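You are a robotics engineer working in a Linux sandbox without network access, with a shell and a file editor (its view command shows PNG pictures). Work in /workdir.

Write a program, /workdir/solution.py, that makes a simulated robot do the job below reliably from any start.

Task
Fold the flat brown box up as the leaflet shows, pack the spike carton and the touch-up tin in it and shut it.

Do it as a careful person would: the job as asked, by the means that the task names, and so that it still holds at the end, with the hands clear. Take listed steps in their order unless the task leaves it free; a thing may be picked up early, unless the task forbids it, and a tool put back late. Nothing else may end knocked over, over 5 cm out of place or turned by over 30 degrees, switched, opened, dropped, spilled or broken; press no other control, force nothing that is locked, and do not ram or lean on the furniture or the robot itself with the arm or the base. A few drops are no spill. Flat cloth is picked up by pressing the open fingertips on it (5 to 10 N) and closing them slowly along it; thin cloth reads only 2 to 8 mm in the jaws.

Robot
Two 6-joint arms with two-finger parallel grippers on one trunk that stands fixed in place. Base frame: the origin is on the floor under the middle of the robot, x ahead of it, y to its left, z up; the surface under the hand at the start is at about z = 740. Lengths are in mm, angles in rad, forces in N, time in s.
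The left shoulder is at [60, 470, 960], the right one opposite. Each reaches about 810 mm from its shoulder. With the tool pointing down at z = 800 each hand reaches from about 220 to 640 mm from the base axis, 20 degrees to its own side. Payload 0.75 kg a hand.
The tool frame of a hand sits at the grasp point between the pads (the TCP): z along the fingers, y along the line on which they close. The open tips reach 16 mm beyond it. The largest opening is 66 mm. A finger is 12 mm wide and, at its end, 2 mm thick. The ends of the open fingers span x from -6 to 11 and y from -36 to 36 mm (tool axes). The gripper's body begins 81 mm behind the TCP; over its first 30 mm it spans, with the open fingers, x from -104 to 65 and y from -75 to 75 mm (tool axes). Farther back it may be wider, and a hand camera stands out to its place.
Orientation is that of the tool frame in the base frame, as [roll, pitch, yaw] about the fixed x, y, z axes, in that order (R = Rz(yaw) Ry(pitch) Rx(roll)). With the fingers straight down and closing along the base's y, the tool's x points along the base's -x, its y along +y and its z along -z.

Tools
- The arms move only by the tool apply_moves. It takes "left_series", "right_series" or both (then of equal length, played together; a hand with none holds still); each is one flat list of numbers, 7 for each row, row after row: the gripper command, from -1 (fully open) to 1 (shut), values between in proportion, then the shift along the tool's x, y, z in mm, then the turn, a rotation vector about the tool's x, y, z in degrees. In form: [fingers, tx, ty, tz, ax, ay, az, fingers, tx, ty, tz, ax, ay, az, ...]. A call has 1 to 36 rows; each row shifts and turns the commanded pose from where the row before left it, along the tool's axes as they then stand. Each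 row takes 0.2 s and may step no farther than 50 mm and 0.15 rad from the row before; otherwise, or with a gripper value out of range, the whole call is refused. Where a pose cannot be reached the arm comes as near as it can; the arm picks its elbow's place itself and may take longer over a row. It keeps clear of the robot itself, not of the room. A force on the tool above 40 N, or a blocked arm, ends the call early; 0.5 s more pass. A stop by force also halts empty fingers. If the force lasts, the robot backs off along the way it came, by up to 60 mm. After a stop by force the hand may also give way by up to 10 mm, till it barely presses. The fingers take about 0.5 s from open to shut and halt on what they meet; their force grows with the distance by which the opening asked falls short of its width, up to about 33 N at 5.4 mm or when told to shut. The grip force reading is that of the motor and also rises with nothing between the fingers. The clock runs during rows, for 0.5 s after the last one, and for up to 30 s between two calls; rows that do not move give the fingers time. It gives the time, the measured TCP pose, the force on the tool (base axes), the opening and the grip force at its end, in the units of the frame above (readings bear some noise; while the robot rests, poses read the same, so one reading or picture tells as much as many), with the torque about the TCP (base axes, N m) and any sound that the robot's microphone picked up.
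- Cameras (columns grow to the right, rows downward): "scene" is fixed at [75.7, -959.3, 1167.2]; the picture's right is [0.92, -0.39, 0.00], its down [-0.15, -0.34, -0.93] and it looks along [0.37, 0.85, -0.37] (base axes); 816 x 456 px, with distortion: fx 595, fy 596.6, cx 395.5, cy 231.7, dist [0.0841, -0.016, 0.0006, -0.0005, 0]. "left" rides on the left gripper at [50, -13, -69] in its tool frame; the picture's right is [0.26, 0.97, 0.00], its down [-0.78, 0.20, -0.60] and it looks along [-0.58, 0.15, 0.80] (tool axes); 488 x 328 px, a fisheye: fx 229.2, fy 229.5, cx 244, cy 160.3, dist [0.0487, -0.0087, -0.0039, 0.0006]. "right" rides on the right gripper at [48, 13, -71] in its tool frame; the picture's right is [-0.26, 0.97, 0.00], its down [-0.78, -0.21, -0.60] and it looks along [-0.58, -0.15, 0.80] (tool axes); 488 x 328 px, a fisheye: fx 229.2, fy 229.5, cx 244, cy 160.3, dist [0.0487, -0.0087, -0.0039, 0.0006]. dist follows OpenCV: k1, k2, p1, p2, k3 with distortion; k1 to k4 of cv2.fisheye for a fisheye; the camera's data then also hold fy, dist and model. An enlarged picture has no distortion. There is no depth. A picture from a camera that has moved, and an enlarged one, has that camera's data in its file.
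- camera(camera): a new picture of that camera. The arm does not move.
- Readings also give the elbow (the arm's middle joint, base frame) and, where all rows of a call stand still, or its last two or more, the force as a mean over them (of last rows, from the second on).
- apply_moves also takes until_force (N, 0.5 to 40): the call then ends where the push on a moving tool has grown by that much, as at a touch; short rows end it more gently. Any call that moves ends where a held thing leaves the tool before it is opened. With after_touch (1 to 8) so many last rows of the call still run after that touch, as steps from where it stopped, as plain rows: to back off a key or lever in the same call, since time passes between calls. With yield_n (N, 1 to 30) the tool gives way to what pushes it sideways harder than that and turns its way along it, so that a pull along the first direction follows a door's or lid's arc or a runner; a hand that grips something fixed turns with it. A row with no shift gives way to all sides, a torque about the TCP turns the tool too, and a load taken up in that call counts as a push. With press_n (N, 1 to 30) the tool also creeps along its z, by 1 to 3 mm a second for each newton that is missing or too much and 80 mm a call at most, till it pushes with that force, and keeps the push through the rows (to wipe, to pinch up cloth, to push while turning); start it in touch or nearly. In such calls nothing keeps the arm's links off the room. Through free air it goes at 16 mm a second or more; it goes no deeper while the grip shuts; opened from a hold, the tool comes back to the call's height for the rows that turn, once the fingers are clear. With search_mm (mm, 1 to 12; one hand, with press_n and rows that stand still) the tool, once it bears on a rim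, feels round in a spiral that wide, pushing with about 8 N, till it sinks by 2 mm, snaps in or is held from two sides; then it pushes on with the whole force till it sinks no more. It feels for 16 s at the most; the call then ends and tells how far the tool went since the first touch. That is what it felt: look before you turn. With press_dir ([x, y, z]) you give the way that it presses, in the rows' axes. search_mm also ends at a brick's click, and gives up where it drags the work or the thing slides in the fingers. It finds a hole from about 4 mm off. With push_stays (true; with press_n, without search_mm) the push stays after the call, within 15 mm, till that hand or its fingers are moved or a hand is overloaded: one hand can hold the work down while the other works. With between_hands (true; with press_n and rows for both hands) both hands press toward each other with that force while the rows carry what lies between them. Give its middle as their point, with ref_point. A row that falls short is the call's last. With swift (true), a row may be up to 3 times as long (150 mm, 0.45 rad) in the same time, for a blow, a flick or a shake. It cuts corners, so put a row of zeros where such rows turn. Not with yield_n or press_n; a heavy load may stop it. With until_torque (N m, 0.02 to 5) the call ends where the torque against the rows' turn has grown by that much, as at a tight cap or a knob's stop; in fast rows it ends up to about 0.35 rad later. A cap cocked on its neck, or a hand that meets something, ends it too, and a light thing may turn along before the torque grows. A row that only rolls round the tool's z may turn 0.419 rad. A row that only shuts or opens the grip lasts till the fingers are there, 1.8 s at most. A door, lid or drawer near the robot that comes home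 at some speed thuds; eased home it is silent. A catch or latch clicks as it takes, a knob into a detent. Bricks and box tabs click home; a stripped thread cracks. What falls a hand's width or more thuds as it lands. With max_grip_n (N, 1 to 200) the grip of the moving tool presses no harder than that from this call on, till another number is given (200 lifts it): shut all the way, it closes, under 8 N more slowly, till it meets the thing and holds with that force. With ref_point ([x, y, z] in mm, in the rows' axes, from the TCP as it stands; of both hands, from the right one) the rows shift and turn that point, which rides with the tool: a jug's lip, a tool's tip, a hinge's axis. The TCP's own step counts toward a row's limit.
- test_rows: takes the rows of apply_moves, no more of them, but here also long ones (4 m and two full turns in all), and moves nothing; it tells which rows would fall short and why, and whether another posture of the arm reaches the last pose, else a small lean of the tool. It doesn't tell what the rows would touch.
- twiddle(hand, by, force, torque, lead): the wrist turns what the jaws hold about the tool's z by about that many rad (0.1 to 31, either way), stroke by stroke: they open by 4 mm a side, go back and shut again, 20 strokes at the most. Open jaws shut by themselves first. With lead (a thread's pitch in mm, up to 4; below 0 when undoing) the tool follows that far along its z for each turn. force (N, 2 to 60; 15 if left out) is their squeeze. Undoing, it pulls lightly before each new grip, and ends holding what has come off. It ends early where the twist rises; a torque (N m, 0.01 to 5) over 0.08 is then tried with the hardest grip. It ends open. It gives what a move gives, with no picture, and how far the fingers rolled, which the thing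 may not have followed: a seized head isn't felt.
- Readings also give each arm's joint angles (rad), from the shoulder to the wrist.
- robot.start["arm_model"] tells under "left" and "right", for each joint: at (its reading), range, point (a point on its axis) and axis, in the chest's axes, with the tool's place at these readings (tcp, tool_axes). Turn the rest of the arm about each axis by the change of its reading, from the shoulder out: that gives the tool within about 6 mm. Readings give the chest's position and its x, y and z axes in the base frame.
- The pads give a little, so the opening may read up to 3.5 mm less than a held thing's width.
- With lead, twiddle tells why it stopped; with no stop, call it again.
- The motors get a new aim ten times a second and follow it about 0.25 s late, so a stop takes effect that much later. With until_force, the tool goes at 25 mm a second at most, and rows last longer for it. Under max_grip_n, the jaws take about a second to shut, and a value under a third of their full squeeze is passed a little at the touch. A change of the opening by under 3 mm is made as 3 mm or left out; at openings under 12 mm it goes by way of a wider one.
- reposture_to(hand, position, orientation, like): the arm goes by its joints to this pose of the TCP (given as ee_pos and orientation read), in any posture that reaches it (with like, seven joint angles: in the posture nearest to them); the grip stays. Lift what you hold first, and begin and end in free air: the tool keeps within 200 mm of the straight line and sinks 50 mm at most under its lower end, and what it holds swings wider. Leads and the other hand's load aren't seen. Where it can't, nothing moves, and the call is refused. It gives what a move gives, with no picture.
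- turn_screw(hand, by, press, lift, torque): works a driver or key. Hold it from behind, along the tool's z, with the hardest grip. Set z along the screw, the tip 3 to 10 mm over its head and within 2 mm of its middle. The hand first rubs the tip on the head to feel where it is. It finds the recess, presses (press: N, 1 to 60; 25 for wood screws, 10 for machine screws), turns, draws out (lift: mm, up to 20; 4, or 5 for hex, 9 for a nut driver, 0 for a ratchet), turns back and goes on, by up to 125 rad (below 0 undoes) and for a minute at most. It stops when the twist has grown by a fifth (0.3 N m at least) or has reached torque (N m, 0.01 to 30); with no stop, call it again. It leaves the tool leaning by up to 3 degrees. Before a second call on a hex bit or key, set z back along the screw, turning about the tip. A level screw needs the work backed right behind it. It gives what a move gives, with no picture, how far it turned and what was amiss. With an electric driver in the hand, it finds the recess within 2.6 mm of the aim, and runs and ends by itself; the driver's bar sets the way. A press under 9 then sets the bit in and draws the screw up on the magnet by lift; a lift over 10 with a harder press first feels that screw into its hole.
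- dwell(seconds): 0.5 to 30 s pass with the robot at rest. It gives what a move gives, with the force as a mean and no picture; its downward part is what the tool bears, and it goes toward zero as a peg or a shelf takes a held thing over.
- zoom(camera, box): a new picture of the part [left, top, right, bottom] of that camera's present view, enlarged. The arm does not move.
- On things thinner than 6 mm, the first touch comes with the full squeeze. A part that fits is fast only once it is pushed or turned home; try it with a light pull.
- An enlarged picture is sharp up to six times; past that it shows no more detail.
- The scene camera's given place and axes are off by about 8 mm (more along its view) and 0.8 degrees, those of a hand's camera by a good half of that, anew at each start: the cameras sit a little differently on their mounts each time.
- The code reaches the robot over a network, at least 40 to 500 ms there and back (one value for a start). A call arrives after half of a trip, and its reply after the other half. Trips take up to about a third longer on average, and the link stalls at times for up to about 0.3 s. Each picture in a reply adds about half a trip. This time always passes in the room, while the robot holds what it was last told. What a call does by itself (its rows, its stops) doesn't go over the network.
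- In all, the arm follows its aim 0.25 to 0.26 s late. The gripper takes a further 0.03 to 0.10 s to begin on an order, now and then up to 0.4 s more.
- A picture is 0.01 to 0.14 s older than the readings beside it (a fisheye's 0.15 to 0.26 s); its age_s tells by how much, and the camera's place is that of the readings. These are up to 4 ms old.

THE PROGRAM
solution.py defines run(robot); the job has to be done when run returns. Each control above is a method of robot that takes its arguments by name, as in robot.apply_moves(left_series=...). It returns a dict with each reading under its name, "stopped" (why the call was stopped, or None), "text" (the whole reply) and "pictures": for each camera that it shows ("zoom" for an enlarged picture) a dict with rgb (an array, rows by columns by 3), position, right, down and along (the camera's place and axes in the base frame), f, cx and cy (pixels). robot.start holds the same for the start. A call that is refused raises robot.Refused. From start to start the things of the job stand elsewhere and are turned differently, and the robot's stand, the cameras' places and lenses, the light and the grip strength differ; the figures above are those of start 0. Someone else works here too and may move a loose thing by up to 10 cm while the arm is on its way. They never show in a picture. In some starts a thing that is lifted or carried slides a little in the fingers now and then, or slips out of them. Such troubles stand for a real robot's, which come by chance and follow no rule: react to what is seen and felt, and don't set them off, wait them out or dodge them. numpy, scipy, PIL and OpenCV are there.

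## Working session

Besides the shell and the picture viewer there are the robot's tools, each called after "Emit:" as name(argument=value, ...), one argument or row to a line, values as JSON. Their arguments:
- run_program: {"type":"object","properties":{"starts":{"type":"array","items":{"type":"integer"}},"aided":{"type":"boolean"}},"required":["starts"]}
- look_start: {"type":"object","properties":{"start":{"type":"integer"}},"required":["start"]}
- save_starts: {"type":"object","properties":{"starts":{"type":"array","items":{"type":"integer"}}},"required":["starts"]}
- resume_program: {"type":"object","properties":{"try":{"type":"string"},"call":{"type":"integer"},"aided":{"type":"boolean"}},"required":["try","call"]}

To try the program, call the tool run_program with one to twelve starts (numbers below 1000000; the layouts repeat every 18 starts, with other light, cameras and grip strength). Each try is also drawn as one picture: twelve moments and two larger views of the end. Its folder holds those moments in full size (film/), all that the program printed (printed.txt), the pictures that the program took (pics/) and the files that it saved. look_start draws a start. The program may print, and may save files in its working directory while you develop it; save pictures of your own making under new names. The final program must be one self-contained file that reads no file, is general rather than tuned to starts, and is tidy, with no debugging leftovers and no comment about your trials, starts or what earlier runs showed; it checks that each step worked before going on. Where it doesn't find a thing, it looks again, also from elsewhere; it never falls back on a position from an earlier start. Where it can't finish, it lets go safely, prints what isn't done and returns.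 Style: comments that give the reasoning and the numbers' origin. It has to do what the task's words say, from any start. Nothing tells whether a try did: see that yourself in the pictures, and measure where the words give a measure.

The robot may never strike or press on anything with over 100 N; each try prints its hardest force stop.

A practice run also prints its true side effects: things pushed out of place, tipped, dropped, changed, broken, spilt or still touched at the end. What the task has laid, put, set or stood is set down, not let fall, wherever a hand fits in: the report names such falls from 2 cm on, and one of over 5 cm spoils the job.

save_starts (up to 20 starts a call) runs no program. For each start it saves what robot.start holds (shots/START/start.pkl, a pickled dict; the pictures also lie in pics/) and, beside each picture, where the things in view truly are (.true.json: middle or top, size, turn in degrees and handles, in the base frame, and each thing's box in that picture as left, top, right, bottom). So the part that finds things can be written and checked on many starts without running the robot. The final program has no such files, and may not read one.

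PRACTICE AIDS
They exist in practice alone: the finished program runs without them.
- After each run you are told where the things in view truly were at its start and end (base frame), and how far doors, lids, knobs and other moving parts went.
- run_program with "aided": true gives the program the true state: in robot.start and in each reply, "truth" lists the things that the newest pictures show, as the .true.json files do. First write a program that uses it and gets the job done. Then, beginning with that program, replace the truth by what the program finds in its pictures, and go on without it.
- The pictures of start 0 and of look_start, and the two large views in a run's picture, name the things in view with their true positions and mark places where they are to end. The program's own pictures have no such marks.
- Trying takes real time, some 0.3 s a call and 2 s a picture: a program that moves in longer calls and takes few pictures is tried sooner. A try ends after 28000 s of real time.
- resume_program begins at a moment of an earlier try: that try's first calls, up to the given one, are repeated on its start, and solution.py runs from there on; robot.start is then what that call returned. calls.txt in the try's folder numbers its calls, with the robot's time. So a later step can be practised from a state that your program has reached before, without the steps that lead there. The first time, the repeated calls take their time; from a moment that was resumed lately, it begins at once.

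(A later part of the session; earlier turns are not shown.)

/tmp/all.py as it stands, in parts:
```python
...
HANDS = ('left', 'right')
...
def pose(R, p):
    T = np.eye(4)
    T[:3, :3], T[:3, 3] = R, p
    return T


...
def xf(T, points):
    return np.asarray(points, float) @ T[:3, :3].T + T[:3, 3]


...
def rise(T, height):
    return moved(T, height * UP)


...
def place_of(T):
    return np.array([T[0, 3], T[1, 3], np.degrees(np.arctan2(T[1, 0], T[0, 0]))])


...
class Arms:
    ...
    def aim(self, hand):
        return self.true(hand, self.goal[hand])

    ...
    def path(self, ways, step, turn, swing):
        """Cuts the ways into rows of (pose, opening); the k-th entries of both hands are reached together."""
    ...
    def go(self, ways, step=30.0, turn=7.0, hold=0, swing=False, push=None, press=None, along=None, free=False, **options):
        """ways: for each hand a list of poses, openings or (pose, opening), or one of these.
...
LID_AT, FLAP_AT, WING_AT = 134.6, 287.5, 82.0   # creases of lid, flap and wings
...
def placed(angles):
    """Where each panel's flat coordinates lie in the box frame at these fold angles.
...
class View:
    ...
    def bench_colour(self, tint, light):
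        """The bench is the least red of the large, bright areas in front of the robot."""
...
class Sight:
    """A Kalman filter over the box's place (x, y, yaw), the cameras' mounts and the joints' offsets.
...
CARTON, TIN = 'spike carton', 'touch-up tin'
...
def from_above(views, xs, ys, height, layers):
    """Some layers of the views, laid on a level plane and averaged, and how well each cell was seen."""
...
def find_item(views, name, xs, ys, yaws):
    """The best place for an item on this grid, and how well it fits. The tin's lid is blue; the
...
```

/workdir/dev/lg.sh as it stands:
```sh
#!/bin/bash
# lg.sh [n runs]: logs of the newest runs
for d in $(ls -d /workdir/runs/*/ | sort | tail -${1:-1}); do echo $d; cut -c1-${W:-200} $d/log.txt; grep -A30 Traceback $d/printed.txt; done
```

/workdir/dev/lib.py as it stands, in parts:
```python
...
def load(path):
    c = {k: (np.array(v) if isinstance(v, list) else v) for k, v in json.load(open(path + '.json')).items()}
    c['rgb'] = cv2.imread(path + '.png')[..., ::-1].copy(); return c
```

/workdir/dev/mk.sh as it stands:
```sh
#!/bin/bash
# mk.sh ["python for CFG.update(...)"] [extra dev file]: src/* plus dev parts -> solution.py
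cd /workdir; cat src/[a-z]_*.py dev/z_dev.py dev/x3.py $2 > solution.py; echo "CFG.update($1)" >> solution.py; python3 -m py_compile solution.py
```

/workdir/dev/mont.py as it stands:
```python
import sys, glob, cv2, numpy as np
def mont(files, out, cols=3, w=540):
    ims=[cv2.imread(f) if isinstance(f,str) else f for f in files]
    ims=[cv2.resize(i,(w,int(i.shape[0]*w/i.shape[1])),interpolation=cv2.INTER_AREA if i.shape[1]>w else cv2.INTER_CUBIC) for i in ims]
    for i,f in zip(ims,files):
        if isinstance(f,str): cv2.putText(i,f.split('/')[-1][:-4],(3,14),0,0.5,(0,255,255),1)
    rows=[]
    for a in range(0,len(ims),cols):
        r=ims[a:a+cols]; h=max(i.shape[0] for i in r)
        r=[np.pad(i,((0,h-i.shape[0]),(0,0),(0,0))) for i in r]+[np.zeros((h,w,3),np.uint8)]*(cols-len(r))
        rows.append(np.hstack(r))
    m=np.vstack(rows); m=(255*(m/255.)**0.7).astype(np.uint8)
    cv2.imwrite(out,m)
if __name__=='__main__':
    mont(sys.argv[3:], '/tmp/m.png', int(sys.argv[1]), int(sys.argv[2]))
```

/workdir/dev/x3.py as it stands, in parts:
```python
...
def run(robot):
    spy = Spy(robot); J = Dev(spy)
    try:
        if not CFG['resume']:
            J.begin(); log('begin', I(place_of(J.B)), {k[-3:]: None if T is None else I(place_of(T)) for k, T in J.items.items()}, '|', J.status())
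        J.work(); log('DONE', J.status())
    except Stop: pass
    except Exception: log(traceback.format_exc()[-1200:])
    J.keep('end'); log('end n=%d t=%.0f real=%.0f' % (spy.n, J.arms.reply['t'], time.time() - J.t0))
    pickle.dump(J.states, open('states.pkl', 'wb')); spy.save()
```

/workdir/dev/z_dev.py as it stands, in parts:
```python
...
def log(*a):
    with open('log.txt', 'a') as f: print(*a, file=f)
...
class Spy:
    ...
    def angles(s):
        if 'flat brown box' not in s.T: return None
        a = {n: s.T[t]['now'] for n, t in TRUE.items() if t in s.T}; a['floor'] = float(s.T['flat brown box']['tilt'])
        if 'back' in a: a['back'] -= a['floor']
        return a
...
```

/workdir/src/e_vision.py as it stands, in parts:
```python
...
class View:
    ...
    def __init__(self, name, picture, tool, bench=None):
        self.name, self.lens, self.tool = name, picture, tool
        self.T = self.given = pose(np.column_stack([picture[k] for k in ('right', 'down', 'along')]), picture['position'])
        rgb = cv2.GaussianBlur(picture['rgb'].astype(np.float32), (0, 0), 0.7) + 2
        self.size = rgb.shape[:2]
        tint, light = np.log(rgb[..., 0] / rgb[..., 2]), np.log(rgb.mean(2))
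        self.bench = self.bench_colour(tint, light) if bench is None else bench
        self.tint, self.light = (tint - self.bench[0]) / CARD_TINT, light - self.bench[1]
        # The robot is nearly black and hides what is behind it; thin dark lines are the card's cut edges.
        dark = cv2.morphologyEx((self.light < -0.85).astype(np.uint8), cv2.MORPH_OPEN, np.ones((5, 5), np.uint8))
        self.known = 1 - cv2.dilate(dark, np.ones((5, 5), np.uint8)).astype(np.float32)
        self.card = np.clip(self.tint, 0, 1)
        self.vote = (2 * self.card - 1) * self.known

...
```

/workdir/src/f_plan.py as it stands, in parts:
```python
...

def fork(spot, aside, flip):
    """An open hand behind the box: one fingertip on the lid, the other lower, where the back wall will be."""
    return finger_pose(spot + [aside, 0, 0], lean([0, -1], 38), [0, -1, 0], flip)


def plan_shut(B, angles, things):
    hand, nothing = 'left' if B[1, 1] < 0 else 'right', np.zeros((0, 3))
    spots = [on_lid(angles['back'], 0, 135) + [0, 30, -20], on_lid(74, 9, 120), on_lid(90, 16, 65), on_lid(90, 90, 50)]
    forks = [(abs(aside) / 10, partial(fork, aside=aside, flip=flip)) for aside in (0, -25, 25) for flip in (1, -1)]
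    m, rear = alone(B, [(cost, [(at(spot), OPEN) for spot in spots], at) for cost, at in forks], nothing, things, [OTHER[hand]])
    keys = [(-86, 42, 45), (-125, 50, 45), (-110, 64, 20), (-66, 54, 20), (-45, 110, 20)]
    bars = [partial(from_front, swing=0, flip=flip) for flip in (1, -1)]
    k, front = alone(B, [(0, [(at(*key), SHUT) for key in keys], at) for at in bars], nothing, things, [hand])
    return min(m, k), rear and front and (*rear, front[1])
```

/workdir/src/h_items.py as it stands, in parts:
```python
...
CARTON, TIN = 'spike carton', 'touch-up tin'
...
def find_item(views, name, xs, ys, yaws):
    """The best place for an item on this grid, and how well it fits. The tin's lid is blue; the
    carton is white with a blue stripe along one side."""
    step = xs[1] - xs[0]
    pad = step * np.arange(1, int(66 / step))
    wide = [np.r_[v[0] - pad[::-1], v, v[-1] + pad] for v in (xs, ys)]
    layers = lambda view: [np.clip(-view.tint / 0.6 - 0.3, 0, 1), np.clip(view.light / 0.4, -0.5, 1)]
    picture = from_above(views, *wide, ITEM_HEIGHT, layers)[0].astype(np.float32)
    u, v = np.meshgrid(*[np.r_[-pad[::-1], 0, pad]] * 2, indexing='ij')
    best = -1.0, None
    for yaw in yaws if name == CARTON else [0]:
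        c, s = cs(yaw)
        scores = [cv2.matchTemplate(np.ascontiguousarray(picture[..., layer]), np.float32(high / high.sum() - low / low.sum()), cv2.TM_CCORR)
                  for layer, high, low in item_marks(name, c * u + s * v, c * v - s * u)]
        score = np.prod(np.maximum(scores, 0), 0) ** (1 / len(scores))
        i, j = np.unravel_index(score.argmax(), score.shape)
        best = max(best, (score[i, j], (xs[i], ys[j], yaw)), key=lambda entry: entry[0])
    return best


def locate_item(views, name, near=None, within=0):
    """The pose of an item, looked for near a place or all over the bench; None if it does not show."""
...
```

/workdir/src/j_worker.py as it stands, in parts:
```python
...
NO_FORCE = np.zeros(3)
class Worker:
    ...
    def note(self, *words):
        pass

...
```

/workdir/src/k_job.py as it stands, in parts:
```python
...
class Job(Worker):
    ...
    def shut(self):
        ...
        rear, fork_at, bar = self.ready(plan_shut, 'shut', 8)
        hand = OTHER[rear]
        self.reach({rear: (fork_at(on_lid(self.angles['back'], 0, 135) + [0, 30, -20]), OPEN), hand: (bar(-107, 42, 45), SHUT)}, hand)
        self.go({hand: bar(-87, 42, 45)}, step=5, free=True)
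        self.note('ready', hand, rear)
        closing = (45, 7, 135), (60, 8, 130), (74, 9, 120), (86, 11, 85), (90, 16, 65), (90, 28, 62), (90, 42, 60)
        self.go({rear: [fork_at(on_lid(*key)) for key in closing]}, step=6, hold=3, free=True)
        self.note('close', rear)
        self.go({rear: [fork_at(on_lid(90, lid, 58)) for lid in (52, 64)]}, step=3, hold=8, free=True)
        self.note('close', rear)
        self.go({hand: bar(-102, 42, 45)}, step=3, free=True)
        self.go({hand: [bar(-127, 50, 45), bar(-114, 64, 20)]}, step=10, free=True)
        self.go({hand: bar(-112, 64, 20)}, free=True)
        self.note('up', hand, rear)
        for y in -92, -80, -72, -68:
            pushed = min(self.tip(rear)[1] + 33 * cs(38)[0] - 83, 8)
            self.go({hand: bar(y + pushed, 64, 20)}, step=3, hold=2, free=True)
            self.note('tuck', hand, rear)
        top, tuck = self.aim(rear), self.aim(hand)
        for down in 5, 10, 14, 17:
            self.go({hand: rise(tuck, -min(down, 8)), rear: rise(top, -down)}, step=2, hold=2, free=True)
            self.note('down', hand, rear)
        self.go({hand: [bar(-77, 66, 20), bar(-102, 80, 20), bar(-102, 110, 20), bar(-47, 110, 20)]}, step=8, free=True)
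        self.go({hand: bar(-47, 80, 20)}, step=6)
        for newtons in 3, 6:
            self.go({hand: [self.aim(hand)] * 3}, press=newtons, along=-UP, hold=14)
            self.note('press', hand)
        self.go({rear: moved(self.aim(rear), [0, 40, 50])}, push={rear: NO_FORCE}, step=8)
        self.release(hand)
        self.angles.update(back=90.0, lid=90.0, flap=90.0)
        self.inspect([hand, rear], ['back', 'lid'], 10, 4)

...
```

Emit:
resume_program(
  try="071_start3",
  call=143,
  aided=true,
)

```text
start 3: the program ran to its end; ended at 754 s after 222 calls; force stops 0; side effects: none; picture: runs/075_start3/film.png
truly, at the start (base frame, mm): flat brown box middle [442.0, 9.0, 742.0], turned -164.0 degrees; spike carton middle [620.0, 271.0, 750.0], turned 24.0 degrees; flat brown box inside top [442.0, 8.0, 743.0], turned -164.0 degrees; touch-up tin middle [347.0, 264.0, 750.0], turned 120.0 degrees; flat brown box right side middle [333.0, -23.0, 742.0], turned to -0.0 degrees (shut 90.0, open 0.0); flat brown box right front ear middle [303.0, 81.0, 742.0], turned to -0.0 degrees (shut 90.0, open 0.0); flat brown box right back ear middle [364.0, -126.0, 742.0], turned to -0.0 degrees (shut 90.0, open 0.0); flat brown box inner wall middle [395.0, 170.0, 742.0], turned to 0.0 degrees (shut 90.0, open 0.0); flat brown box wall top middle [403.0, 142.0, 742.0], turned to -0.0 degrees (shut 90.0, open 0.0); flat brown box front wall middle [411.0, 113.0, 742.0], turned to 0.0 degrees (shut 90.0, open 0.0); flat brown box back wall middle [473.0, -94.0, 742.0], turned to -0.1 degrees (shut 90.0, open 0.0); flat brown box right lid wing middle [404.0, -225.0, 741.0], turned to -0.0 degrees (shut 90.0, open 0.0); flat brown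 box left front ear middle [520.0, 144.0, 742.0], turned to -0.0 degrees (shut 90.0, open 0.0); flat brown box left side middle [551.0, 41.0, 742.0], turned to -0.0 degrees (shut 90.0, open 0.0); flat brown box lid middle [502.0, -193.0, 741.0], turned to 0.1 degrees (shut 90.0, open 0.0); flat brown box left back ear middle [581.0, -62.0, 742.0], turned to -0.0 degrees (shut 90.0, open 0.0)
truly, at the end (base frame, mm): flat brown box middle [405.0, 19.0, 741.0], turned -179.0 degrees; spike carton middle [620.0, 271.0, 750.0], turned 24.0 degrees; flat brown box inside top [406.0, 17.0, 743.0], turned -179.0 degrees; touch-up tin middle [347.0, 264.0, 750.0], turned 120.0 degrees; flat brown box wall top middle [404.0, 97.0, 795.0], turned to 87.0 degrees (shut 90.0, open 0.0); flat brown box inner wall middle [404.0, 93.0, 769.0], turned to 92.2 degrees (shut 90.0, open 0.0); flat brown box front wall middle [404.0, 100.0, 768.0], turned to 89.5 degrees (shut 90.0, open 0.0); flat brown box right front ear middle [346.0, 96.0, 769.0], turned to 89.6 degrees (shut 90.0, open 0.0); flat brown box lid flap middle [411.0, -241.0, 866.0], turned to 61.5 degrees (shut 90.0, open 0.0); flat brown box left side middle [492.0, 21.0, 768.0], turned to 89.0 degrees (shut 90.0, open 0.0); flat brown box right side middle [319.0, 17.0, 768.0], turned to 89.0 degrees (shut 90.0, open 0.0); flat brown box left back ear middle [465.0, -62.0, 768.0], turned to 83.6 degrees (shut 90.0, open 0.0); flat brown box right back ear middle [350.0, -64.0, 768.0], turned to 83.6 degrees (shut 90.0, open 0.0); flat brown box back wall middle [408.0, -86.0, 755.0], turned to 30.7 degrees (shut 90.0, open 0.0); flat brown box right lid wing middle [331.0, -170.0, 826.0], turned to 99.1 degrees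 (shut 90.0, open 0.0); flat brown box lid middle [410.0, -175.0, 807.0], turned to -1.0 degrees (shut 90.0, open 0.0)
truly, parts that move: flat brown box right side turns from 90 (shut) to 0 (open) degrees: -0 at the start, -0 to 89.9 on the way, 89 at the end; flat brown box right front ear turns from 90 (shut) to 0 (open) degrees: -0 at the start, -0 to 99.9 on the way, 89.6 at the end; flat brown box right back ear turns from 90 (shut) to 0 (open) degrees: -0 at the start, -0 to 89.3 on the way, 83.6 at the end; flat brown box inner wall turns from 90 (shut) to 0 (open) degrees: 0 at the start, 0 to 109.6 on the way, 92.2 at the end; flat brown box wall top turns from 90 (shut) to 0 (open) degrees: -0 at the start, -0 to 95.5 on the way, 87 at the end; flat brown box front wall turns from 90 (shut) to 0 (open) degrees: 0 at the start, 0 to 91.2 on the way, 89.5 at the end; flat brown box back wall turns from 90 (shut) to 0 (open) degrees: -0.1 at the start, -1.3 to 86 on the way, 30.7 at the end; flat brown box right lid wing turns from 90 (shut) to 0 (open) degrees: -0 at the start, -0 to 172 on the way, 99.1 at the end
```

```bash
cd /workdir; dev/lg.sh | awk '/^18[6-9] /{p=1} p'
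```

```text
186 . L(-12,-90,57)(0,2,6) w50 f(3,-5,2) | FW=78 WT=60 fe+=88 fe-=88
187 . L(-11,-78,56)(1,3,5) w50 f(3,-4,3) | FW=86
188 . L(-11,-69,57)(1,3,6) w50 f(3,-4,2) | FW=88 WT=64
189 . L(-11,-66,49)(1,1,4) w50 f(3,-4,4) | WT=79 IW=5
190 . L(-11,-64,43)(1,0,4) w50 f(4,-4,4) | FW=90 WT=86 IW=11 S+=89 fe+=92 fe-=92
191 . L(-11,-63,35)(1,2,6) w42 f(4,-4,6) | WT=92 IW=25 S-=89
192 . L(-12,-65,24)(0,1,6) w36 f(2,-1,5) | FW=88 WT=93 IW=45 fe+=90 fe-=90
194 . L(-12,-68,8)(0,1,-1) w31 f(4,-5,5) | WT=96 IW=60 box(373,1,-177)d(-1,-1,1)
195 . L(-11,-70,6)(1,2,-2) w26 f(-6,6,0) | IW=67
196 pinch L(-10,-81,8)(2,3,-3) w8 f(-3,7,-10) | FW=90 WT=70 IW=110 box(372,4,-177)d(1,-3,0)
197 eased L(-10,-81,8)(2,2,-3) w9 f(-3,6,-9) | 
198 drag L(-10,-81,7)(2,2,0) w9 f(2,0,13) | 
199 drag L(-11,-81,6)(1,3,0) w9 f(4,-3,20) | WT=80 IW=100 HEARD click, click
201 open L(-12,-82,6)(-1,1,0) w40 f(-2,2,-1) | 
207 look ls 0.98/50,1.00/169 err(0,1,1) d(-1,-4,1) | 

207 ==== tabs  t=426 real=122
207 plan m=30 left | 
209 look l 1.00/66 err(0,1,1) d(0,1,0) | 
211 press L(5,-62,52)(4,-2,0) w0 f(3,-3,5) | 
212 press L(5,-62,52)(4,-2,0) w0 f(2,-2,9) | 
213 press L(5,-63,52)(5,-3,0) w0 f(0,1,15) | WT=83 IW=96 BW=-2
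214 press L(5,-63,50)(4,-4,0) w0 f(2,0,22) | WT=93 IW=86
220 look ls 1.00/82,1.00/159 err(0,1,1) d(0,-1,0) | BW=0

220 ==== back wall  t=450 real=141
220 slide 34.0 (398,120,180) {'left': 20, 'right': 230} | 
222 look l 1.00/105 err(0,1,1) d(0,0,0) | 
232 look ls 0.99/108,1.00/183 err(-2,1,1) d(0,13,1) | box(399,106,-180)d(-32,-100,-3)
232 slide 34.7 (398,120,180) {'left': 20, 'right': 230} | 
234 look l 1.00/114 err(-2,1,1) d(0,0,0) | 
244 look ls 0.99/120,0.99/183 err(-2,1,0) d(1,1,0) | box(398,118,180)d(1,-12,0)
244 plan m=23 left | 
246 look l 1.00/91 err(-1,1,0) d(0,0,0) | 
249 hold R(1,120,1)(1,4,-1) w0 f(5,4,22) | 
252 tray L(0,-74,70)(0,-2,-7) w0 f(0,-7,-2) | T=14
253 tray L(-6,-55,107)(-6,-6,-9) w0 f(1,-11,1) | WT=86 IW=94 T=23
254 tray L(-6,-18,141)(-6,-2,-2) w0 f(-1,-6,4) | WT=78 IW=100 be+=85 be-=85 T=40
255 tray L(-6,23,163)(-6,0,0) w0 f(2,-6,6) | be+=87 be-=87 T=56
256 tray L(-5,65,174)(-5,-1,0) w0 f(2,-5,7) | T=71
257 tray L(-5,109,173)(-5,-1,0) w0 f(2,-3,6) | be+=89 be-=89 T=86
258 tray L(-5,109,173)(-5,-1,0) w0 f(1,-1,7) | 
259 tray L(-5,68,174)(-5,2,0) w0 f(-5,3,6) | T=72
260 tray L(-6,23,163)(-6,-1,0) w0 f(-6,2,5) | be+=87 be-=87 T=56
261 tray L(-6,-14,144)(-6,1,1) w0 f(-7,-1,6) | be+=85 be-=85 T=42
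268 look ls 1.00/152,1.00/204 err(1,1,0) d(-2,0,0) | T=35

268 ==== wing+  t=539 real=225
268 plan m=8 right along(82,207) side-12 flip1 | 
270 look r 0.98/132 err(0,2,0) d(1,-1,0) | 
273 hold L(-13,204,6)(5,-3,0) w0 f(6,-7,30) | T=37 box(397,120,180)d(1,-2,0)
274 level 1.4 | 
275 edge R(98,207,10)(1,7,0) w66 f(10,5,4) | 
276 push R(97,207,10)(3,7,0) w66 f(21,6,1) | 
277 lifted R(51,211,58)(-28,11,17) w66 f(4,1,3) | W+=88
280 set R(109,202,14)(1,2,0) w66 f(2,1,3) | W+=43
282 over R(43,207,32)(-5,4,1) w25 f(1,-2,4) | W+=145
283 pressed R(41,210,25)(-3,6,2) w25 f(2,-1,6) | W+=157
284 pressed R(39,213,17)(-2,10,1) w25 f(6,2,11) | W+=172
292 look rs 0.97/122,1.00/210 err(0,2,0) d(1,-2,0) | W+=99

292 ==== wing-  t=595 real=274
292 plan m=10 right along(-82,247) side24 flip1 | 
295 look r 1.00/64 err(-1,2,0) d(1,0,0) | 
298 hold L(20,240,10)(1,-7,0) w0 f(3,-3,29) | be+=83 be-=83 T=32
299 level 4.7 | 
300 edge R(-98,249,13)(-3,3,0) w66 f(-13,-2,6) | 
301 push R(-97,249,14)(-3,2,1) w66 f(-26,-2,-3) | W-=2
302 lifted R(-44,219,47)(34,-27,3) w66 f(-5,-3,0) | W-=21
305 set R(-109,246,19)(-2,-1,2) w66 f(-1,-1,3) | 
307 over R(-43,247,33)(5,-2,-1) w25 f(6,5,3) | W-=146
308 pressed R(-42,247,29)(3,-2,1) w25 f(-2,0,5) | W-=154
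309 pressed R(-38,247,17)(2,-2,1) w24 f(-10,-2,11) | W-=172
317 look rs 1.00/64,1.00/271 err(0,2,0) d(0,-1,0) | W-=99

317 ==== flap  t=656 real=319
317 plan m=22 right along(36,288) side-12 flip-1 | 
319 look r 1.00/124 err(0,2,0) d(0,0,0) | 
322 hold L(36,181,5)(0,-7,0) w0 f(4,-2,27) | box(397,124,180)d(0,-4,0)
323 level 2.5 | 
324 edge R(45,297,10)(7,-3,0) w66 f(2,6,2) | 
325 push R(45,296,12)(6,-2,1) w66 f(5,22,3) | LF=2
326 lifted R(46,264,56)(7,-20,14) w66 f(1,6,3) | LF=77
329 set R(40,312,15)(1,0,-1) w66 f(2,2,2) | LF=38
331 over R(42,254,41)(6,-4,-1) w46 f(-4,-2,-1) | LF=110
339 look rs 1.00/136,0.99/252 err(0,2,0) d(0,-3,0) | LF=62

339 ==== lid up  t=707 real=355
341 look l 1.00/162 err(0,2,0) d(1,0,0) | 
344 grip L(83,4,89)(-2,-1,0) w2 f(-3,7,0) | box(401,126,180)d(-4,-1,0)
345 . L(85,-11,76)(0,-1,2) w2 f(-4,7,0) | BW=11 T=21 box(399,126,-179)d(2,-1,1)
346 . L(84,-22,56)(-1,0,1) w2 f(-4,6,0) | BW=22 T=10 box(401,126,180)d(-2,1,-1)
347 . L(85,-30,36)(0,0,1) w2 f(-4,5,0) | BW=31 T=1
352 look ls 1.00/215,0.91/137 err(-2,3,0) d(-5,-6,1) | box(406,18,-179)d(-5,108,1)

352 ==== tabs again  t=728 real=372
352 plan m=33 left | 
354 look l 0.88/78 err(-1,3,0) d(0,1,0) | 
356 press L(6,-60,50)(5,0,0) w0 f(2,-1,6) | 
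357 press L(6,-60,50)(5,-1,0) w0 f(3,-2,11) | 
358 press L(5,-61,50)(5,-1,0) w0 f(1,1,15) | WT=80 IW=99
359 press L(5,-61,49)(5,-1,0) w0 f(-1,3,21) | WT=86 IW=94
365 look ls 0.85/68,0.96/178 err(0,2,1) d(0,-1,0) | 
365 STOP spike carton
end n=365 t=753 real=390
```

```bash
cd /workdir; dev/mk.sh "resume=('075',365)"
```

```text
(no output)
```

Emit:
resume_program(
  try="075_start3",
  call=365,
  aided=true,
)

```text
start 3: the program ran to its end; ended at 757 s after 1 calls; force stops 0; side effects: none; picture: runs/076_start3/film.png
truly, at the start (base frame, mm): flat brown box middle [442.0, 9.0, 742.0], turned -164.0 degrees; spike carton middle [620.0, 271.0, 750.0], turned 24.0 degrees; flat brown box inside top [442.0, 8.0, 743.0], turned -164.0 degrees; touch-up tin middle [347.0, 264.0, 750.0], turned 120.0 degrees; flat brown box right side middle [333.0, -23.0, 742.0], turned to -0.0 degrees (shut 90.0, open 0.0); flat brown box right front ear middle [303.0, 81.0, 742.0], turned to -0.0 degrees (shut 90.0, open 0.0); flat brown box right back ear middle [364.0, -126.0, 742.0], turned to -0.0 degrees (shut 90.0, open 0.0); flat brown box inner wall middle [395.0, 170.0, 742.0], turned to 0.0 degrees (shut 90.0, open 0.0); flat brown box wall top middle [403.0, 142.0, 742.0], turned to -0.0 degrees (shut 90.0, open 0.0); flat brown box front wall middle [411.0, 113.0, 742.0], turned to 0.0 degrees (shut 90.0, open 0.0); flat brown box back wall middle [473.0, -94.0, 742.0], turned to -0.1 degrees (shut 90.0, open 0.0); flat brown box right lid wing middle [404.0, -225.0, 741.0], turned to -0.0 degrees (shut 90.0, open 0.0); flat brown box left front ear middle [520.0, 144.0, 742.0], turned to -0.0 degrees (shut 90.0, open 0.0); flat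 brown box left side middle [551.0, 41.0, 742.0], turned to -0.0 degrees (shut 90.0, open 0.0); flat brown box lid middle [502.0, -193.0, 741.0], turned to 0.1 degrees (shut 90.0, open 0.0); flat brown box left back ear middle [581.0, -62.0, 742.0], turned to -0.0 degrees (shut 90.0, open 0.0)
truly, at the end (base frame, mm): flat brown box middle [405.0, 19.0, 741.0], turned -179.0 degrees; spike carton middle [620.0, 271.0, 750.0], turned 24.0 degrees; flat brown box inside top [406.0, 17.0, 743.0], turned -179.0 degrees; touch-up tin middle [347.0, 264.0, 750.0], turned 120.0 degrees; flat brown box lid flap middle [411.0, -241.0, 866.0], turned to 61.5 degrees (shut 90.0, open 0.0); flat brown box right lid wing middle [331.0, -170.0, 826.0], turned to 99.1 degrees (shut 90.0, open 0.0); flat brown box lid middle [410.0, -175.0, 807.0], turned to -1.0 degrees (shut 90.0, open 0.0); blue spike middle [503.0, -434.0, 785.0], turned -81.0 degrees; flat brown box left lid wing middle [488.0, -166.0, 826.0], turned to 99.3 degrees (shut 90.0, open 0.0); flat brown box wall top middle [404.0, 97.0, 795.0], turned to 87.0 degrees (shut 90.0, open 0.0); blue spike middle [603.0, -416.0, 785.0], turned -81.0 degrees; flat brown box front wall middle [404.0, 100.0, 768.0], turned to 89.5 degrees (shut 90.0, open 0.0); drilled block middle [579.0, -421.0, 760.0], turned -81.0 degrees; flat brown box right front ear middle [346.0, 96.0, 769.0], turned to 89.6 degrees (shut 90.0, open 0.0); flat brown box inner wall middle [404.0, 93.0, 769.0], turned to 92.2 degrees (shut 90.0, open 0.0); flat brown box left front ear middle [461.0, 98.0, 769.0], turned to 89.6 degrees (shut 90.0, open 0.0)
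truly, parts that move: flat brown box right side turns from 90 (shut) to 0 (open) degrees: -0 at the start, -0 to 89.9 on the way, 89 at the end; flat brown box right front ear turns from 90 (shut) to 0 (open) degrees: -0 at the start, -0 to 99.9 on the way, 89.6 at the end; flat brown box right back ear turns from 90 (shut) to 0 (open) degrees: -0 at the start, -0 to 89.3 on the way, 83.6 at the end; flat brown box inner wall turns from 90 (shut) to 0 (open) degrees: 0 at the start, 0 to 109.6 on the way, 92.2 at the end; flat brown box wall top turns from 90 (shut) to 0 (open) degrees: -0 at the start, -0 to 95.5 on the way, 87 at the end; flat brown box front wall turns from 90 (shut) to 0 (open) degrees: 0 at the start, 0 to 91.2 on the way, 89.5 at the end; flat brown box back wall turns from 90 (shut) to 0 (open) degrees: -0.1 at the start, -1.3 to 86 on the way, 30.7 at the end; flat brown box right lid wing turns from 90 (shut) to 0 (open) degrees: -0 at the start, -0 to 172 on the way, 99.1 at the end
```

```bash
cd /workdir; dev/lg.sh
```

```text
/workdir/runs/076_start3/
DONE FW=90 WT=87 IW=92 BW=31 LF=62 S+=89 S-=89 fe+=90 fe-=90 be+=84 be-=84 W+=99 W-=99 box(405,19,-179) ton(620,271,750,24,0) tin(347,264,750,0,0) HEARD click, click
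end n=366 t=756 real=2
```

```bash
cd /workdir; sed -i "s/    J.keep('end'); log/    spy.n in J.states or J.keep('end'); log/" dev/x3.py; dev/mk.sh "resume=('075',365),first='spike carton'"
```

```text
(no output)
```

Emit:
resume_program(
  try="075_start3",
  call=365,
  aided=true,
)

```text
start 3: the program ran to its end; ended at 779 s after 20 calls; force stops 0; side effects: none; picture: runs/077_start3/film.png
truly, at the start (base frame, mm): flat brown box middle [442.0, 9.0, 742.0], turned -164.0 degrees; spike carton middle [620.0, 271.0, 750.0], turned 24.0 degrees; flat brown box inside top [442.0, 8.0, 743.0], turned -164.0 degrees; touch-up tin middle [347.0, 264.0, 750.0], turned 120.0 degrees; flat brown box right side middle [333.0, -23.0, 742.0], turned to -0.0 degrees (shut 90.0, open 0.0); flat brown box right front ear middle [303.0, 81.0, 742.0], turned to -0.0 degrees (shut 90.0, open 0.0); flat brown box right back ear middle [364.0, -126.0, 742.0], turned to -0.0 degrees (shut 90.0, open 0.0); flat brown box inner wall middle [395.0, 170.0, 742.0], turned to 0.0 degrees (shut 90.0, open 0.0); flat brown box wall top middle [403.0, 142.0, 742.0], turned to -0.0 degrees (shut 90.0, open 0.0); flat brown box front wall middle [411.0, 113.0, 742.0], turned to 0.0 degrees (shut 90.0, open 0.0); flat brown box back wall middle [473.0, -94.0, 742.0], turned to -0.1 degrees (shut 90.0, open 0.0); flat brown box right lid wing middle [404.0, -225.0, 741.0], turned to -0.0 degrees (shut 90.0, open 0.0); flat brown box left front ear middle [520.0, 144.0, 742.0], turned to -0.0 degrees (shut 90.0, open 0.0); flat brown box left side middle [551.0, 41.0, 742.0], turned to -0.0 degrees (shut 90.0, open 0.0); flat brown box lid middle [502.0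, -193.0, 741.0], turned to 0.1 degrees (shut 90.0, open 0.0); flat brown box left back ear middle [581.0, -62.0, 742.0], turned to -0.0 degrees (shut 90.0, open 0.0)
truly, at the end (base frame, mm): flat brown box middle [405.0, 19.0, 741.0], turned -179.0 degrees; spike carton middle [620.0, 271.0, 750.0], turned 24.0 degrees; flat brown box inside top [406.0, 17.0, 743.0], turned -179.0 degrees; touch-up tin middle [347.0, 264.0, 750.0], turned 120.0 degrees; flat brown box lid flap middle [411.0, -241.0, 866.0], turned to 61.5 degrees (shut 90.0, open 0.0); flat brown box right lid wing middle [331.0, -170.0, 826.0], turned to 99.1 degrees (shut 90.0, open 0.0); flat brown box lid middle [410.0, -175.0, 807.0], turned to -1.0 degrees (shut 90.0, open 0.0); flat brown box left lid wing middle [488.0, -166.0, 826.0], turned to 99.3 degrees (shut 90.0, open 0.0); flat brown box wall top middle [404.0, 97.0, 795.0], turned to 87.0 degrees (shut 90.0, open 0.0); blue spike middle [603.0, -416.0, 785.0], turned -81.0 degrees; drilled block middle [579.0, -421.0, 760.0], turned -81.0 degrees; flat brown box front wall middle [404.0, 100.0, 768.0], turned to 89.5 degrees (shut 90.0, open 0.0); flat brown box right front ear middle [346.0, 96.0, 769.0], turned to 89.6 degrees (shut 90.0, open 0.0); flat brown box inner wall middle [404.0, 93.0, 769.0], turned to 92.2 degrees (shut 90.0, open 0.0); flat brown box back wall middle [408.0, -86.0, 755.0], turned to 30.7 degrees (shut 90.0, open 0.0); flat brown box right back ear middle [350.0, -64.0, 768.0], turned to 83.6 degrees (shut 90.0, open 0.0)
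truly, parts that move: flat brown box right side turns from 90 (shut) to 0 (open) degrees: -0 at the start, -0 to 89 on the way, 89 at the end; flat brown box right front ear turns from 90 (shut) to 0 (open) degrees: -0 at the start, -0 to 89.6 on the way, 89.6 at the end; flat brown box right back ear turns from 90 (shut) to 0 (open) degrees: -0 at the start, -0 to 83.6 on the way, 83.6 at the end; flat brown box inner wall turns from 90 (shut) to 0 (open) degrees: 0 at the start, 0 to 92.2 on the way, 92.2 at the end; flat brown box wall top turns from 90 (shut) to 0 (open) degrees: -0 at the start, -0 to 87 on the way, 87 at the end; flat brown box front wall turns from 90 (shut) to 0 (open) degrees: 0 at the start, 0 to 89.5 on the way, 89.5 at the end; flat brown box back wall turns from 90 (shut) to 0 (open) degrees: -0.1 at the start, -0.1 to 30.7 on the way, 30.7 at the end; flat brown box right lid wing turns from 90 (shut) to 0 (open) degrees: -0 at the start, -0 to 99.1 on the way, 99.1 at the end
```

```bash
cd /workdir; dev/lg.sh
```

```text
/workdir/runs/077_start3/

365 ==== spike carton  t=753 real=0
365 plan m=13 left | FW=90 WT=87 IW=92 BW=31 LF=62 S+=89 S-=89 fe+=90 fe-=90 be+=84 be-=84 W+=99 W-=99 box(405,19,-179) ton(620,271,750,24,0) tin(347,264,750,0,0) HEARD click, click
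365 carry spike carton 12.5 L(-3,-58,113)(-3,1,3) w0 f(-1,2,-4) (379,9,-88) | 
367 item spike carton None | 
367 trouble the spike carton is not where it was | 
375 look lrs 1.00/61,0.99/179,0.93/215 err(-1,3,0) d(0,0,0) | 

375 ==== spike carton  t=766 real=10
375 plan m=13 left | 
375 carry spike carton 12.5 L(24,-308,194)(-3,1,4) w66 f(-4,2,0) (431,10,-89) | 
377 item spike carton None | 
377 trouble the spike carton is not where it was | 
385 look lrs 1.00/69,1.00/168,0.92/217 err(-1,3,0) d(0,0,0) | 
Traceback (most recent call last):
  File "solution.py", line 1779, in run
    J.work(); log('DONE', J.status())
    ~~~~~~^^
  File "solution.py", line 1675, in work
    raise Trouble(f'not done: {what}')
<run_path>.Trouble: not done: spike carton

end n=385 t=778 real=21
```

```bash
cd /workdir; ls runs/077_start3/pics; python3 dev/mont.py 2 488 $(ls runs/077_start3/pics/*.png | grep -v /000_ | head -2)
```

```text
416_scene.json
416_scene.png
418_left.json
418_left.png
424_left.json
424_left.png
425_right.json
425_right.png
426_scene.json
426_scene.png
428_left.json
428_left.png
434_left.json
434_left.png
435_right.json
435_right.png
436_scene.json
436_scene.png
```

View /tmp/m.png

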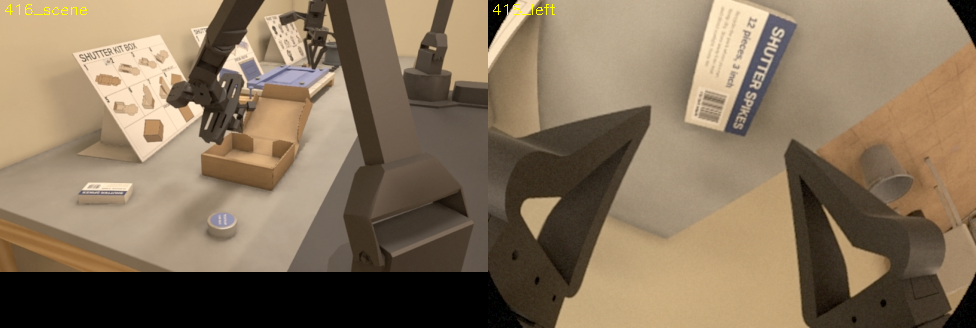

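```bash
cd /workdir; cat > dev/off2.py <<'EOF'
"""Offline access to a run's shots with the saved filter state: load(run) -> shots; mkview(shot, state)"""
import sys, glob, pickle, time, json
sys.path.insert(0, '/workdir/dev')
from mont import mont
open('/tmp/all.py', 'w').write(''.join(open(f).read() for f in sorted(glob.glob('/workdir/src/[a-z]_*.py'))))
exec(compile(open('/tmp/all.py').read(), '/tmp/all.py', 'exec'))
np.set_printoptions(precision=1, suppress=True, linewidth=200)
def I(v): return '(' + ','.join('%d' % round(float(k)) for k in v) + ')'
class FA:
    def __init__(s): s.frame = np.eye(4); s.offset = {h: np.zeros(6) for h in HANDS}; s.cur = None
    def read(s, h): r = s.cur['read']; return pose(Rotation.from_euler('xyz', r[h + '_orientation']).as_matrix(), r[h + '_ee_pos'])
    def camera(s, camera): return {'pictures': {camera: s.cur['picture']}}
class Run:
    def __init__(s, run):
        s.dir = sorted(glob.glob(f'/workdir/runs/{run}*'))[-1]; s.shots = pickle.load(open(s.dir + '/shots.pkl', 'rb')); s.states = pickle.load(open(s.dir + '/states.pkl', 'rb'))
    def sight(s, n):
        k = max([k for k in s.states if k < n] or [min(s.states)]); st = s.states[k]; A = FA(); S = Sight(A, A)
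        S.__dict__.update(pickle.loads(pickle.dumps(st['sight']))); return S, st
    def view(s, shot, S=None):
        S = S or s.sight(shot['n'])[0]; S.arms.cur = shot; return S.view(shot['name'])
EOF
cat > /tmp/t1.py <<'EOF'
exec(open('/workdir/dev/off2.py').read())
R=Run('077'); sh=R.shots[0]; v=R.view(sh); print(v.bench, v.bench_colour(np.log((v.lens['rgb'][...,0]+2.)/(v.lens['rgb'][...,2]+2.)),np.log(v.lens['rgb'].mean(2)+2)))
xs,ys=(c+np.arange(-120,121,4.) for c in (618,272))
print(find_item([v],CARTON,xs,ys,range(0,360,10)))
print(v.light[60,220],v.light[100,180],v.light[60,270],v.tint[60,220],v.tint[100,180],v.tint[60,270], v.known[60,270])
p,w=from_above([v],xs,ys,20.5,lambda view:[np.clip(-view.tint / 0.6 - 0.3, 0, 1), np.clip(view.light / 0.4, -0.5, 1)])
mont([np.uint8(np.dstack([np.clip(k,0,1)*255]*3)) for k in (p[...,0],p[...,1],v.known,v.light+.5)],'/tmp/m.png',4,300)
EOF
python3 /tmp/t1.py
```

```text
(np.float32(0.33719832), np.float32(5.1169295)) (np.float64(0.372790963437296), np.float64(4.979170306281004))
(np.float32(0.18270175), (np.float64(618.0), np.float64(276.0), 30))
0.12900114 -0.45251608 -1.0177598 0.16841823 0.21510993 -1.1916506 0.0
```

View /tmp/m.png

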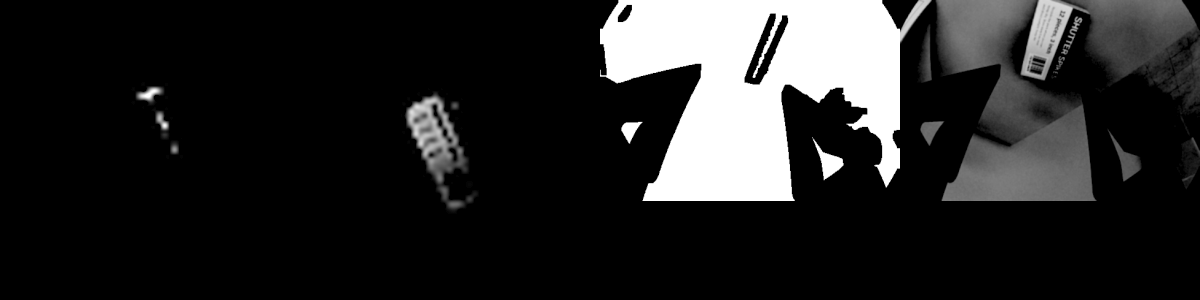

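```bash
cd /workdir; python3 - <<'EOF'
p='src/e_vision.py'; s=open(p).read()
s=s.replace("dark = cv2.morphologyEx((self.light < -0.85).astype(np.uint8),","dark = cv2.morphologyEx(np.uint8((self.light < -0.85) & (self.tint > -0.6)),")
s=s.replace("# The robot is nearly black and hides","# The robot is dark grey and hides")
open(p,'w').write(s)
p='src/h_items.py'; s=open(p).read()
s=s.replace("np.clip(view.light / 0.4, -0.5, 1)]","np.clip(view.light / 0.5, -1.5, 1)]")
s=s.replace("np.prod(np.maximum(scores, 0), 0)","np.prod(np.clip(scores, 0, 1), 0)")
open(p,'w').write(s)
EOF
cat > /tmp/t2.py <<'EOF'
exec(open('/workdir/dev/off2.py').read())
R=Run('077'); sh=R.shots[0]; v=R.view(sh)
xs,ys=(c+np.arange(-120,121,4.) for c in (618,272))
print(find_item([v],CARTON,xs,ys,range(0,360,10)), place_of(locate_item([v],CARTON,np.array([618,272]),120)))
for run in ['072_start2','072_start3','072_start14']:
    R=Run(run); S,st=R.sight(0); vs=[R.view(s,S) for s in R.shots[:7]]
    for name in CARTON,TIN:
        t=R.shots[6]['T'][name]; sc,pl=find_item(vs,name,np.arange(200,700,4.),np.arange(-420,440,4.),range(0,360,10)); print(run,name,'%.2f'%sc,I(pl),t['centre'],t['yaw'])
EOF
python3 /tmp/t2.py; dev/mk.sh "resume=('075',365),first='spike carton'"
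```

```text
(np.float32(0.67193437), (np.float64(618.0), np.float64(272.0), 20)) [620. 274.  23.]
072_start2 spike carton 0.68 (332,224,340) [338.0, 221.0, 750.0] -23.0
072_start2 touch-up tin 0.68 (304,48,0) [308.0, 45.0, 753.0] 28.0
072_start3 spike carton 0.65 (620,272,30) [620.0, 271.0, 750.0] 24.0
072_start3 touch-up tin 0.78 (348,264,0) [347.0, 264.0, 750.0] 120.0
072_start14 spike carton 0.76 (604,204,150) [605.0, 207.0, 750.0] 147.0
072_start14 touch-up tin 0.75 (420,224,0) [421.0, 228.0, 750.0] -140.0
```

Emit:
resume_program(
  try="075_start3",
  call=365,
  aided=true,
)

```text
start 3: the program ran to its end; ended at 871 s after 54 calls; force stops 0; side effects: none; picture: runs/078_start3/film.png
truly, at the start (base frame, mm): flat brown box middle [442.0, 9.0, 742.0], turned -164.0 degrees; spike carton middle [620.0, 271.0, 750.0], turned 24.0 degrees; flat brown box inside top [442.0, 8.0, 743.0], turned -164.0 degrees; touch-up tin middle [347.0, 264.0, 750.0], turned 120.0 degrees; flat brown box right side middle [333.0, -23.0, 742.0], turned to -0.0 degrees (shut 90.0, open 0.0); flat brown box right front ear middle [303.0, 81.0, 742.0], turned to -0.0 degrees (shut 90.0, open 0.0); flat brown box right back ear middle [364.0, -126.0, 742.0], turned to -0.0 degrees (shut 90.0, open 0.0); flat brown box inner wall middle [395.0, 170.0, 742.0], turned to 0.0 degrees (shut 90.0, open 0.0); flat brown box wall top middle [403.0, 142.0, 742.0], turned to -0.0 degrees (shut 90.0, open 0.0); flat brown box front wall middle [411.0, 113.0, 742.0], turned to 0.0 degrees (shut 90.0, open 0.0); flat brown box back wall middle [473.0, -94.0, 742.0], turned to -0.1 degrees (shut 90.0, open 0.0); flat brown box right lid wing middle [404.0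, -225.0, 741.0], turned to -0.0 degrees (shut 90.0, open 0.0); flat brown box left front ear middle [520.0, 144.0, 742.0], turned to -0.0 degrees (shut 90.0, open 0.0); flat brown box left side middle [551.0, 41.0, 742.0], turned to -0.0 degrees (shut 90.0, open 0.0); flat brown box lid middle [502.0, -193.0, 741.0], turned to 0.1 degrees (shut 90.0, open 0.0); flat brown box left back ear middle [581.0, -62.0, 742.0], turned to -0.0 degrees (shut 90.0, open 0.0)
truly, at the end (base frame, mm): flat brown box middle [402.0, 21.0, 741.0], turned -178.0 degrees; flat brown box inside top [402.0, 19.0, 743.0], turned -178.0 degrees; blue spike middle [503.0, -434.0, 785.0], turned -81.0 degrees; blue spike middle [552.0, -425.0, 785.0], turned -81.0 degrees; flat brown box wall top middle [399.0, 99.0, 795.0], turned to 86.7 degrees (shut 90.0, open 0.0); drilled block middle [579.0, -421.0, 760.0], turned -81.0 degrees; blue spike middle [603.0, -416.0, 785.0], turned -81.0 degrees; flat brown box front wall middle [399.0, 102.0, 768.0], turned to 89.5 degrees (shut 90.0, open 0.0); flat brown box inner wall middle [399.0, 95.0, 769.0], turned to 92.5 degrees (shut 90.0, open 0.0); flat brown box lid flap middle [399.0, 91.0, 766.0], turned to 85.2 degrees (shut 90.0, open 0.0); flat brown box right back ear middle [348.0, -60.0, 768.0], turned to 89.5 degrees (shut 90.0, open 0.0); flat brown box back wall middle [405.0, -62.0, 768.0], turned to 87.8 degrees (shut 90.0, open 0.0); blue spike middle [657.0, -410.0, 785.0], turned -81.0 degrees; flat brown box lid middle [402.0, 14.0, 791.0], turned to 94.6 degrees (shut 90.0, open 0.0); flat brown box right side middle [315.0, 17.0, 768.0], turned to 89.7 degrees (shut 90.0, open 0.0); flat brown box right lid wing middle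 [323.0, 13.0, 771.0], turned to 98.6 degrees (shut 90.0, open 0.0)
truly, parts that move: flat brown box right side turns from 90 (shut) to 0 (open) degrees: -0 at the start, -0 to 89.7 on the way, 89.7 at the end; flat brown box right front ear turns from 90 (shut) to 0 (open) degrees: -0 at the start, -0 to 89.6 on the way, 89.6 at the end; flat brown box right back ear turns from 90 (shut) to 0 (open) degrees: -0 at the start, -0 to 90.1 on the way, 89.5 at the end; flat brown box inner wall turns from 90 (shut) to 0 (open) degrees: 0 at the start, 0 to 92.5 on the way, 92.5 at the end; flat brown box wall top turns from 90 (shut) to 0 (open) degrees: -0 at the start, -0 to 87 on the way, 86.7 at the end; flat brown box front wall turns from 90 (shut) to 0 (open) degrees: 0 at the start, 0 to 89.5 on the way, 89.5 at the end; flat brown box back wall turns from 90 (shut) to 0 (open) degrees: -0.1 at the start, -0.1 to 90.5 on the way, 87.8 at the end; flat brown box right lid wing turns from 90 (shut) to 0 (open) degrees: -0 at the start, -0 to 99.1 on the way, 98.6 at the end
```

```bash
cd /workdir; dev/lg.sh
```

```text
/workdir/runs/078_start3/

365 ==== spike carton  t=753 real=0
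365 plan m=13 left | FW=90 WT=87 IW=92 BW=31 LF=62 S+=89 S-=89 fe+=90 fe-=90 be+=84 be-=84 W+=99 W-=99 box(405,19,-179) ton(620,271,750,24,0) tin(347,264,750,0,0) HEARD click, click
365 carry spike carton 12.5 L(-3,-58,113)(-3,1,3) w0 f(-1,2,-4) (379,9,-88) | 
367 item spike carton (620,274,23) | 
370 grip L(-223,-246,2)(1,1,-3) w49 f(7,-3,2) | 
373 down L(27,12,6)(1,-1,0) w49 f(-1,0,4) | ton(378,7,753,-88,1)
376 item spike carton (379,7,-88) | box(407,18,-179)d(-2,1,0)

376 ==== touch-up tin  t=775 real=17
376 plan m=20 left | 
376 carry touch-up tin 20.2 L(26,13,85)(0,0,-1) w60 f(0,1,-4) (440,10,0) | 
379 item touch-up tin (348,265,0) | 
382 grip L(47,-246,4)(-1,0,-1) w53 f(-1,3,8) | 
385 down L(-35,12,8)(2,0,0) w53 f(3,-3,7) | tin(436,8,754,0,1)
388 item touch-up tin (436,9,0) | 

388 ==== lid shut  t=796 real=33
388 plan m=35 right | 
391 look l 0.86/66 err(-2,3,1) d(0,0,0) | 
393 ready L(-2,-86,42)(-2,1,0) w0 f(4,-3,2) R(-4,299,52)(-2,-2,-3) w66 f(-1,0,3) | 
395 close R(-5,73,77)(-3,3,-4) w66 f(4,5,3) | BW=90 L=40 be+=90 be-=90
396 close R(-4,59,61)(-2,2,-1) w66 f(4,5,2) | L=62 box(407,20,-179)d(0,-2,0)
399 up L(-1,-114,62)(-1,-2,-2) w0 f(5,-4,1) R(-2,56,62)(0,0,0) w66 f(3,4,3) | box(406,22,-179)d(1,-2,0) ton(377,11,753,-89,0) tin(434,12,753,0,0)
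400 tuck L(0,-97,61)(0,-5,-3) w0 f(4,-6,0) R(-2,56,62)(0,0,0) w66 f(3,6,5) | LF=67
401 tuck L(-2,-83,64)(-2,-1,0) w0 f(5,-6,1) R(-2,56,62)(0,-1,0) w66 f(3,4,4) | LF=90
402 tuck L(-2,-76,63)(-2,-3,-1) w0 f(4,-8,-1) R(-3,55,62)(-1,-1,0) w66 f(3,6,6) | LF=100
403 tuck L(-2,-71,64)(-2,-1,0) w0 f(4,-7,-2) R(-3,55,62)(-1,-1,0) w66 f(4,6,8) | L=60 LF=107
404 down L(-2,-66,62)(-2,3,3) w0 f(-2,-3,1) R(-3,54,62)(-1,-2,5) w66 f(4,6,8) | LF=114 box(406,25,-179)d(0,-3,0) tin(435,15,753,0,0)
405 down L(-1,-71,55)(-1,-1,-1) w0 f(-2,-4,0) R(-4,51,60)(-2,-5,8) w66 f(2,4,12) | L=64 LF=111 box(406,26,-178)d(0,-1,1) ton(378,14,753,-88,0)
406 down L(-1,-72,53)(-1,-3,-3) w0 f(-3,-4,-3) R(-4,50,59)(-2,-6,11) w66 f(2,6,19) | 
407 down L(-1,-74,52)(-1,-4,-4) w0 f(0,-6,-6) R(-5,49,58)(-3,-7,13) w66 f(3,6,28) | LF=109
410 press L(0,-47,51)(0,-1,0) w0 f(0,-2,8) | BW=88 L=95 LF=85 box(404,23,-177)d(2,3,1) ton(376,11,753,-87,0)
411 press L(0,-47,51)(0,-1,0) w0 f(2,-2,9) | 
418 look ls 1.00/72,1.00/205 err(0,1,1) d(3,-1,1) | box(402,21,-178)d(2,2,-1) tin(431,12,753,0,0)
DONE 
end n=419 t=871 real=103
```

```bash
cd /workdir; python3 - <<'EOF'
p='src/k_job.py'; s=open(p).read()
a=s.index("        self.go({hand: bar(-102, 42, 45)}, step=3, free=True)"); b=s.index("        self.go({hand: bar(-47, 80, 20)}, step=6)")
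s=s[:a]+'''        top, forward = self.aim(rear), np.array([0.0, -1, 0])
        tuck = lambda lid, flap: bar(*on_flap(lid, flap)[1:], 45)
        self.go({hand: [bar(-110, 50, 45), bar(-112, 122, 45), tuck(62, self.angles['flap'] - 25)]}, step=10, free=True)
        self.note('up', hand, rear)
        # The fingertip stays on one spot of the flap while the lid comes down; a sliding one would jam it.
        for lid, flap, force in (62, 75, 1), (62, 92, 3), (64, 108, 5), (69, 110, 5), (74, 110, 5), (78, 108, 5):
            lower = rise(top, 51 * (np.tan(np.radians(90 - lid)) - np.tan(np.radians(28))))
            self.go({hand: tuck(lid, flap), rear: lower}, push={hand: -force * forward, rear: force * forward}, step=3, hold=1, free=True)
            self.note('tuck', hand, rear)
        self.go({hand: bar(-86, 66, 45), rear: self.aim(rear)}, push={hand: NO_FORCE, rear: NO_FORCE}, step=4)
        self.note('let go', hand, rear)
        self.go({hand: [bar(-102, 80, 45), bar(-102, 115, 35), bar(-47, 110, 20)]}, step=12, free=True)
'''+s[b:]
s=s.replace("for lid in (52, 64)]}, step=3, hold=8, free=True)","for lid in (52, 63)]}, step=3, hold=6, free=True)")
open(p,'w').write(s)
p='src/f_plan.py'; s=open(p).read()
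s=s.replace('''def fork(spot''','''def on_flap(lid, flap):
    """The middle of the flap's outside, with the back wall upright."""
    return xf(placed({'back': 90, 'lid': lid, 'flap': flap})['flap'], [0, FLAP_AT + 25, -1])


def fork(spot''')
s=s.replace("keys = [(-86, 42, 45), (-125, 50, 45), (-110, 64, 20), (-66, 54, 20), (-45, 110, 20)]","keys = [(-86, 42, 45), (-112, 122, 45), (-60, 62, 45), (-47, 110, 20), (-47, 50, 20)]")
open(p,'w').write(s)
EOF
dev/mk.sh "resume=('075',365),first='spike carton'"
```

```text
(no output)
```

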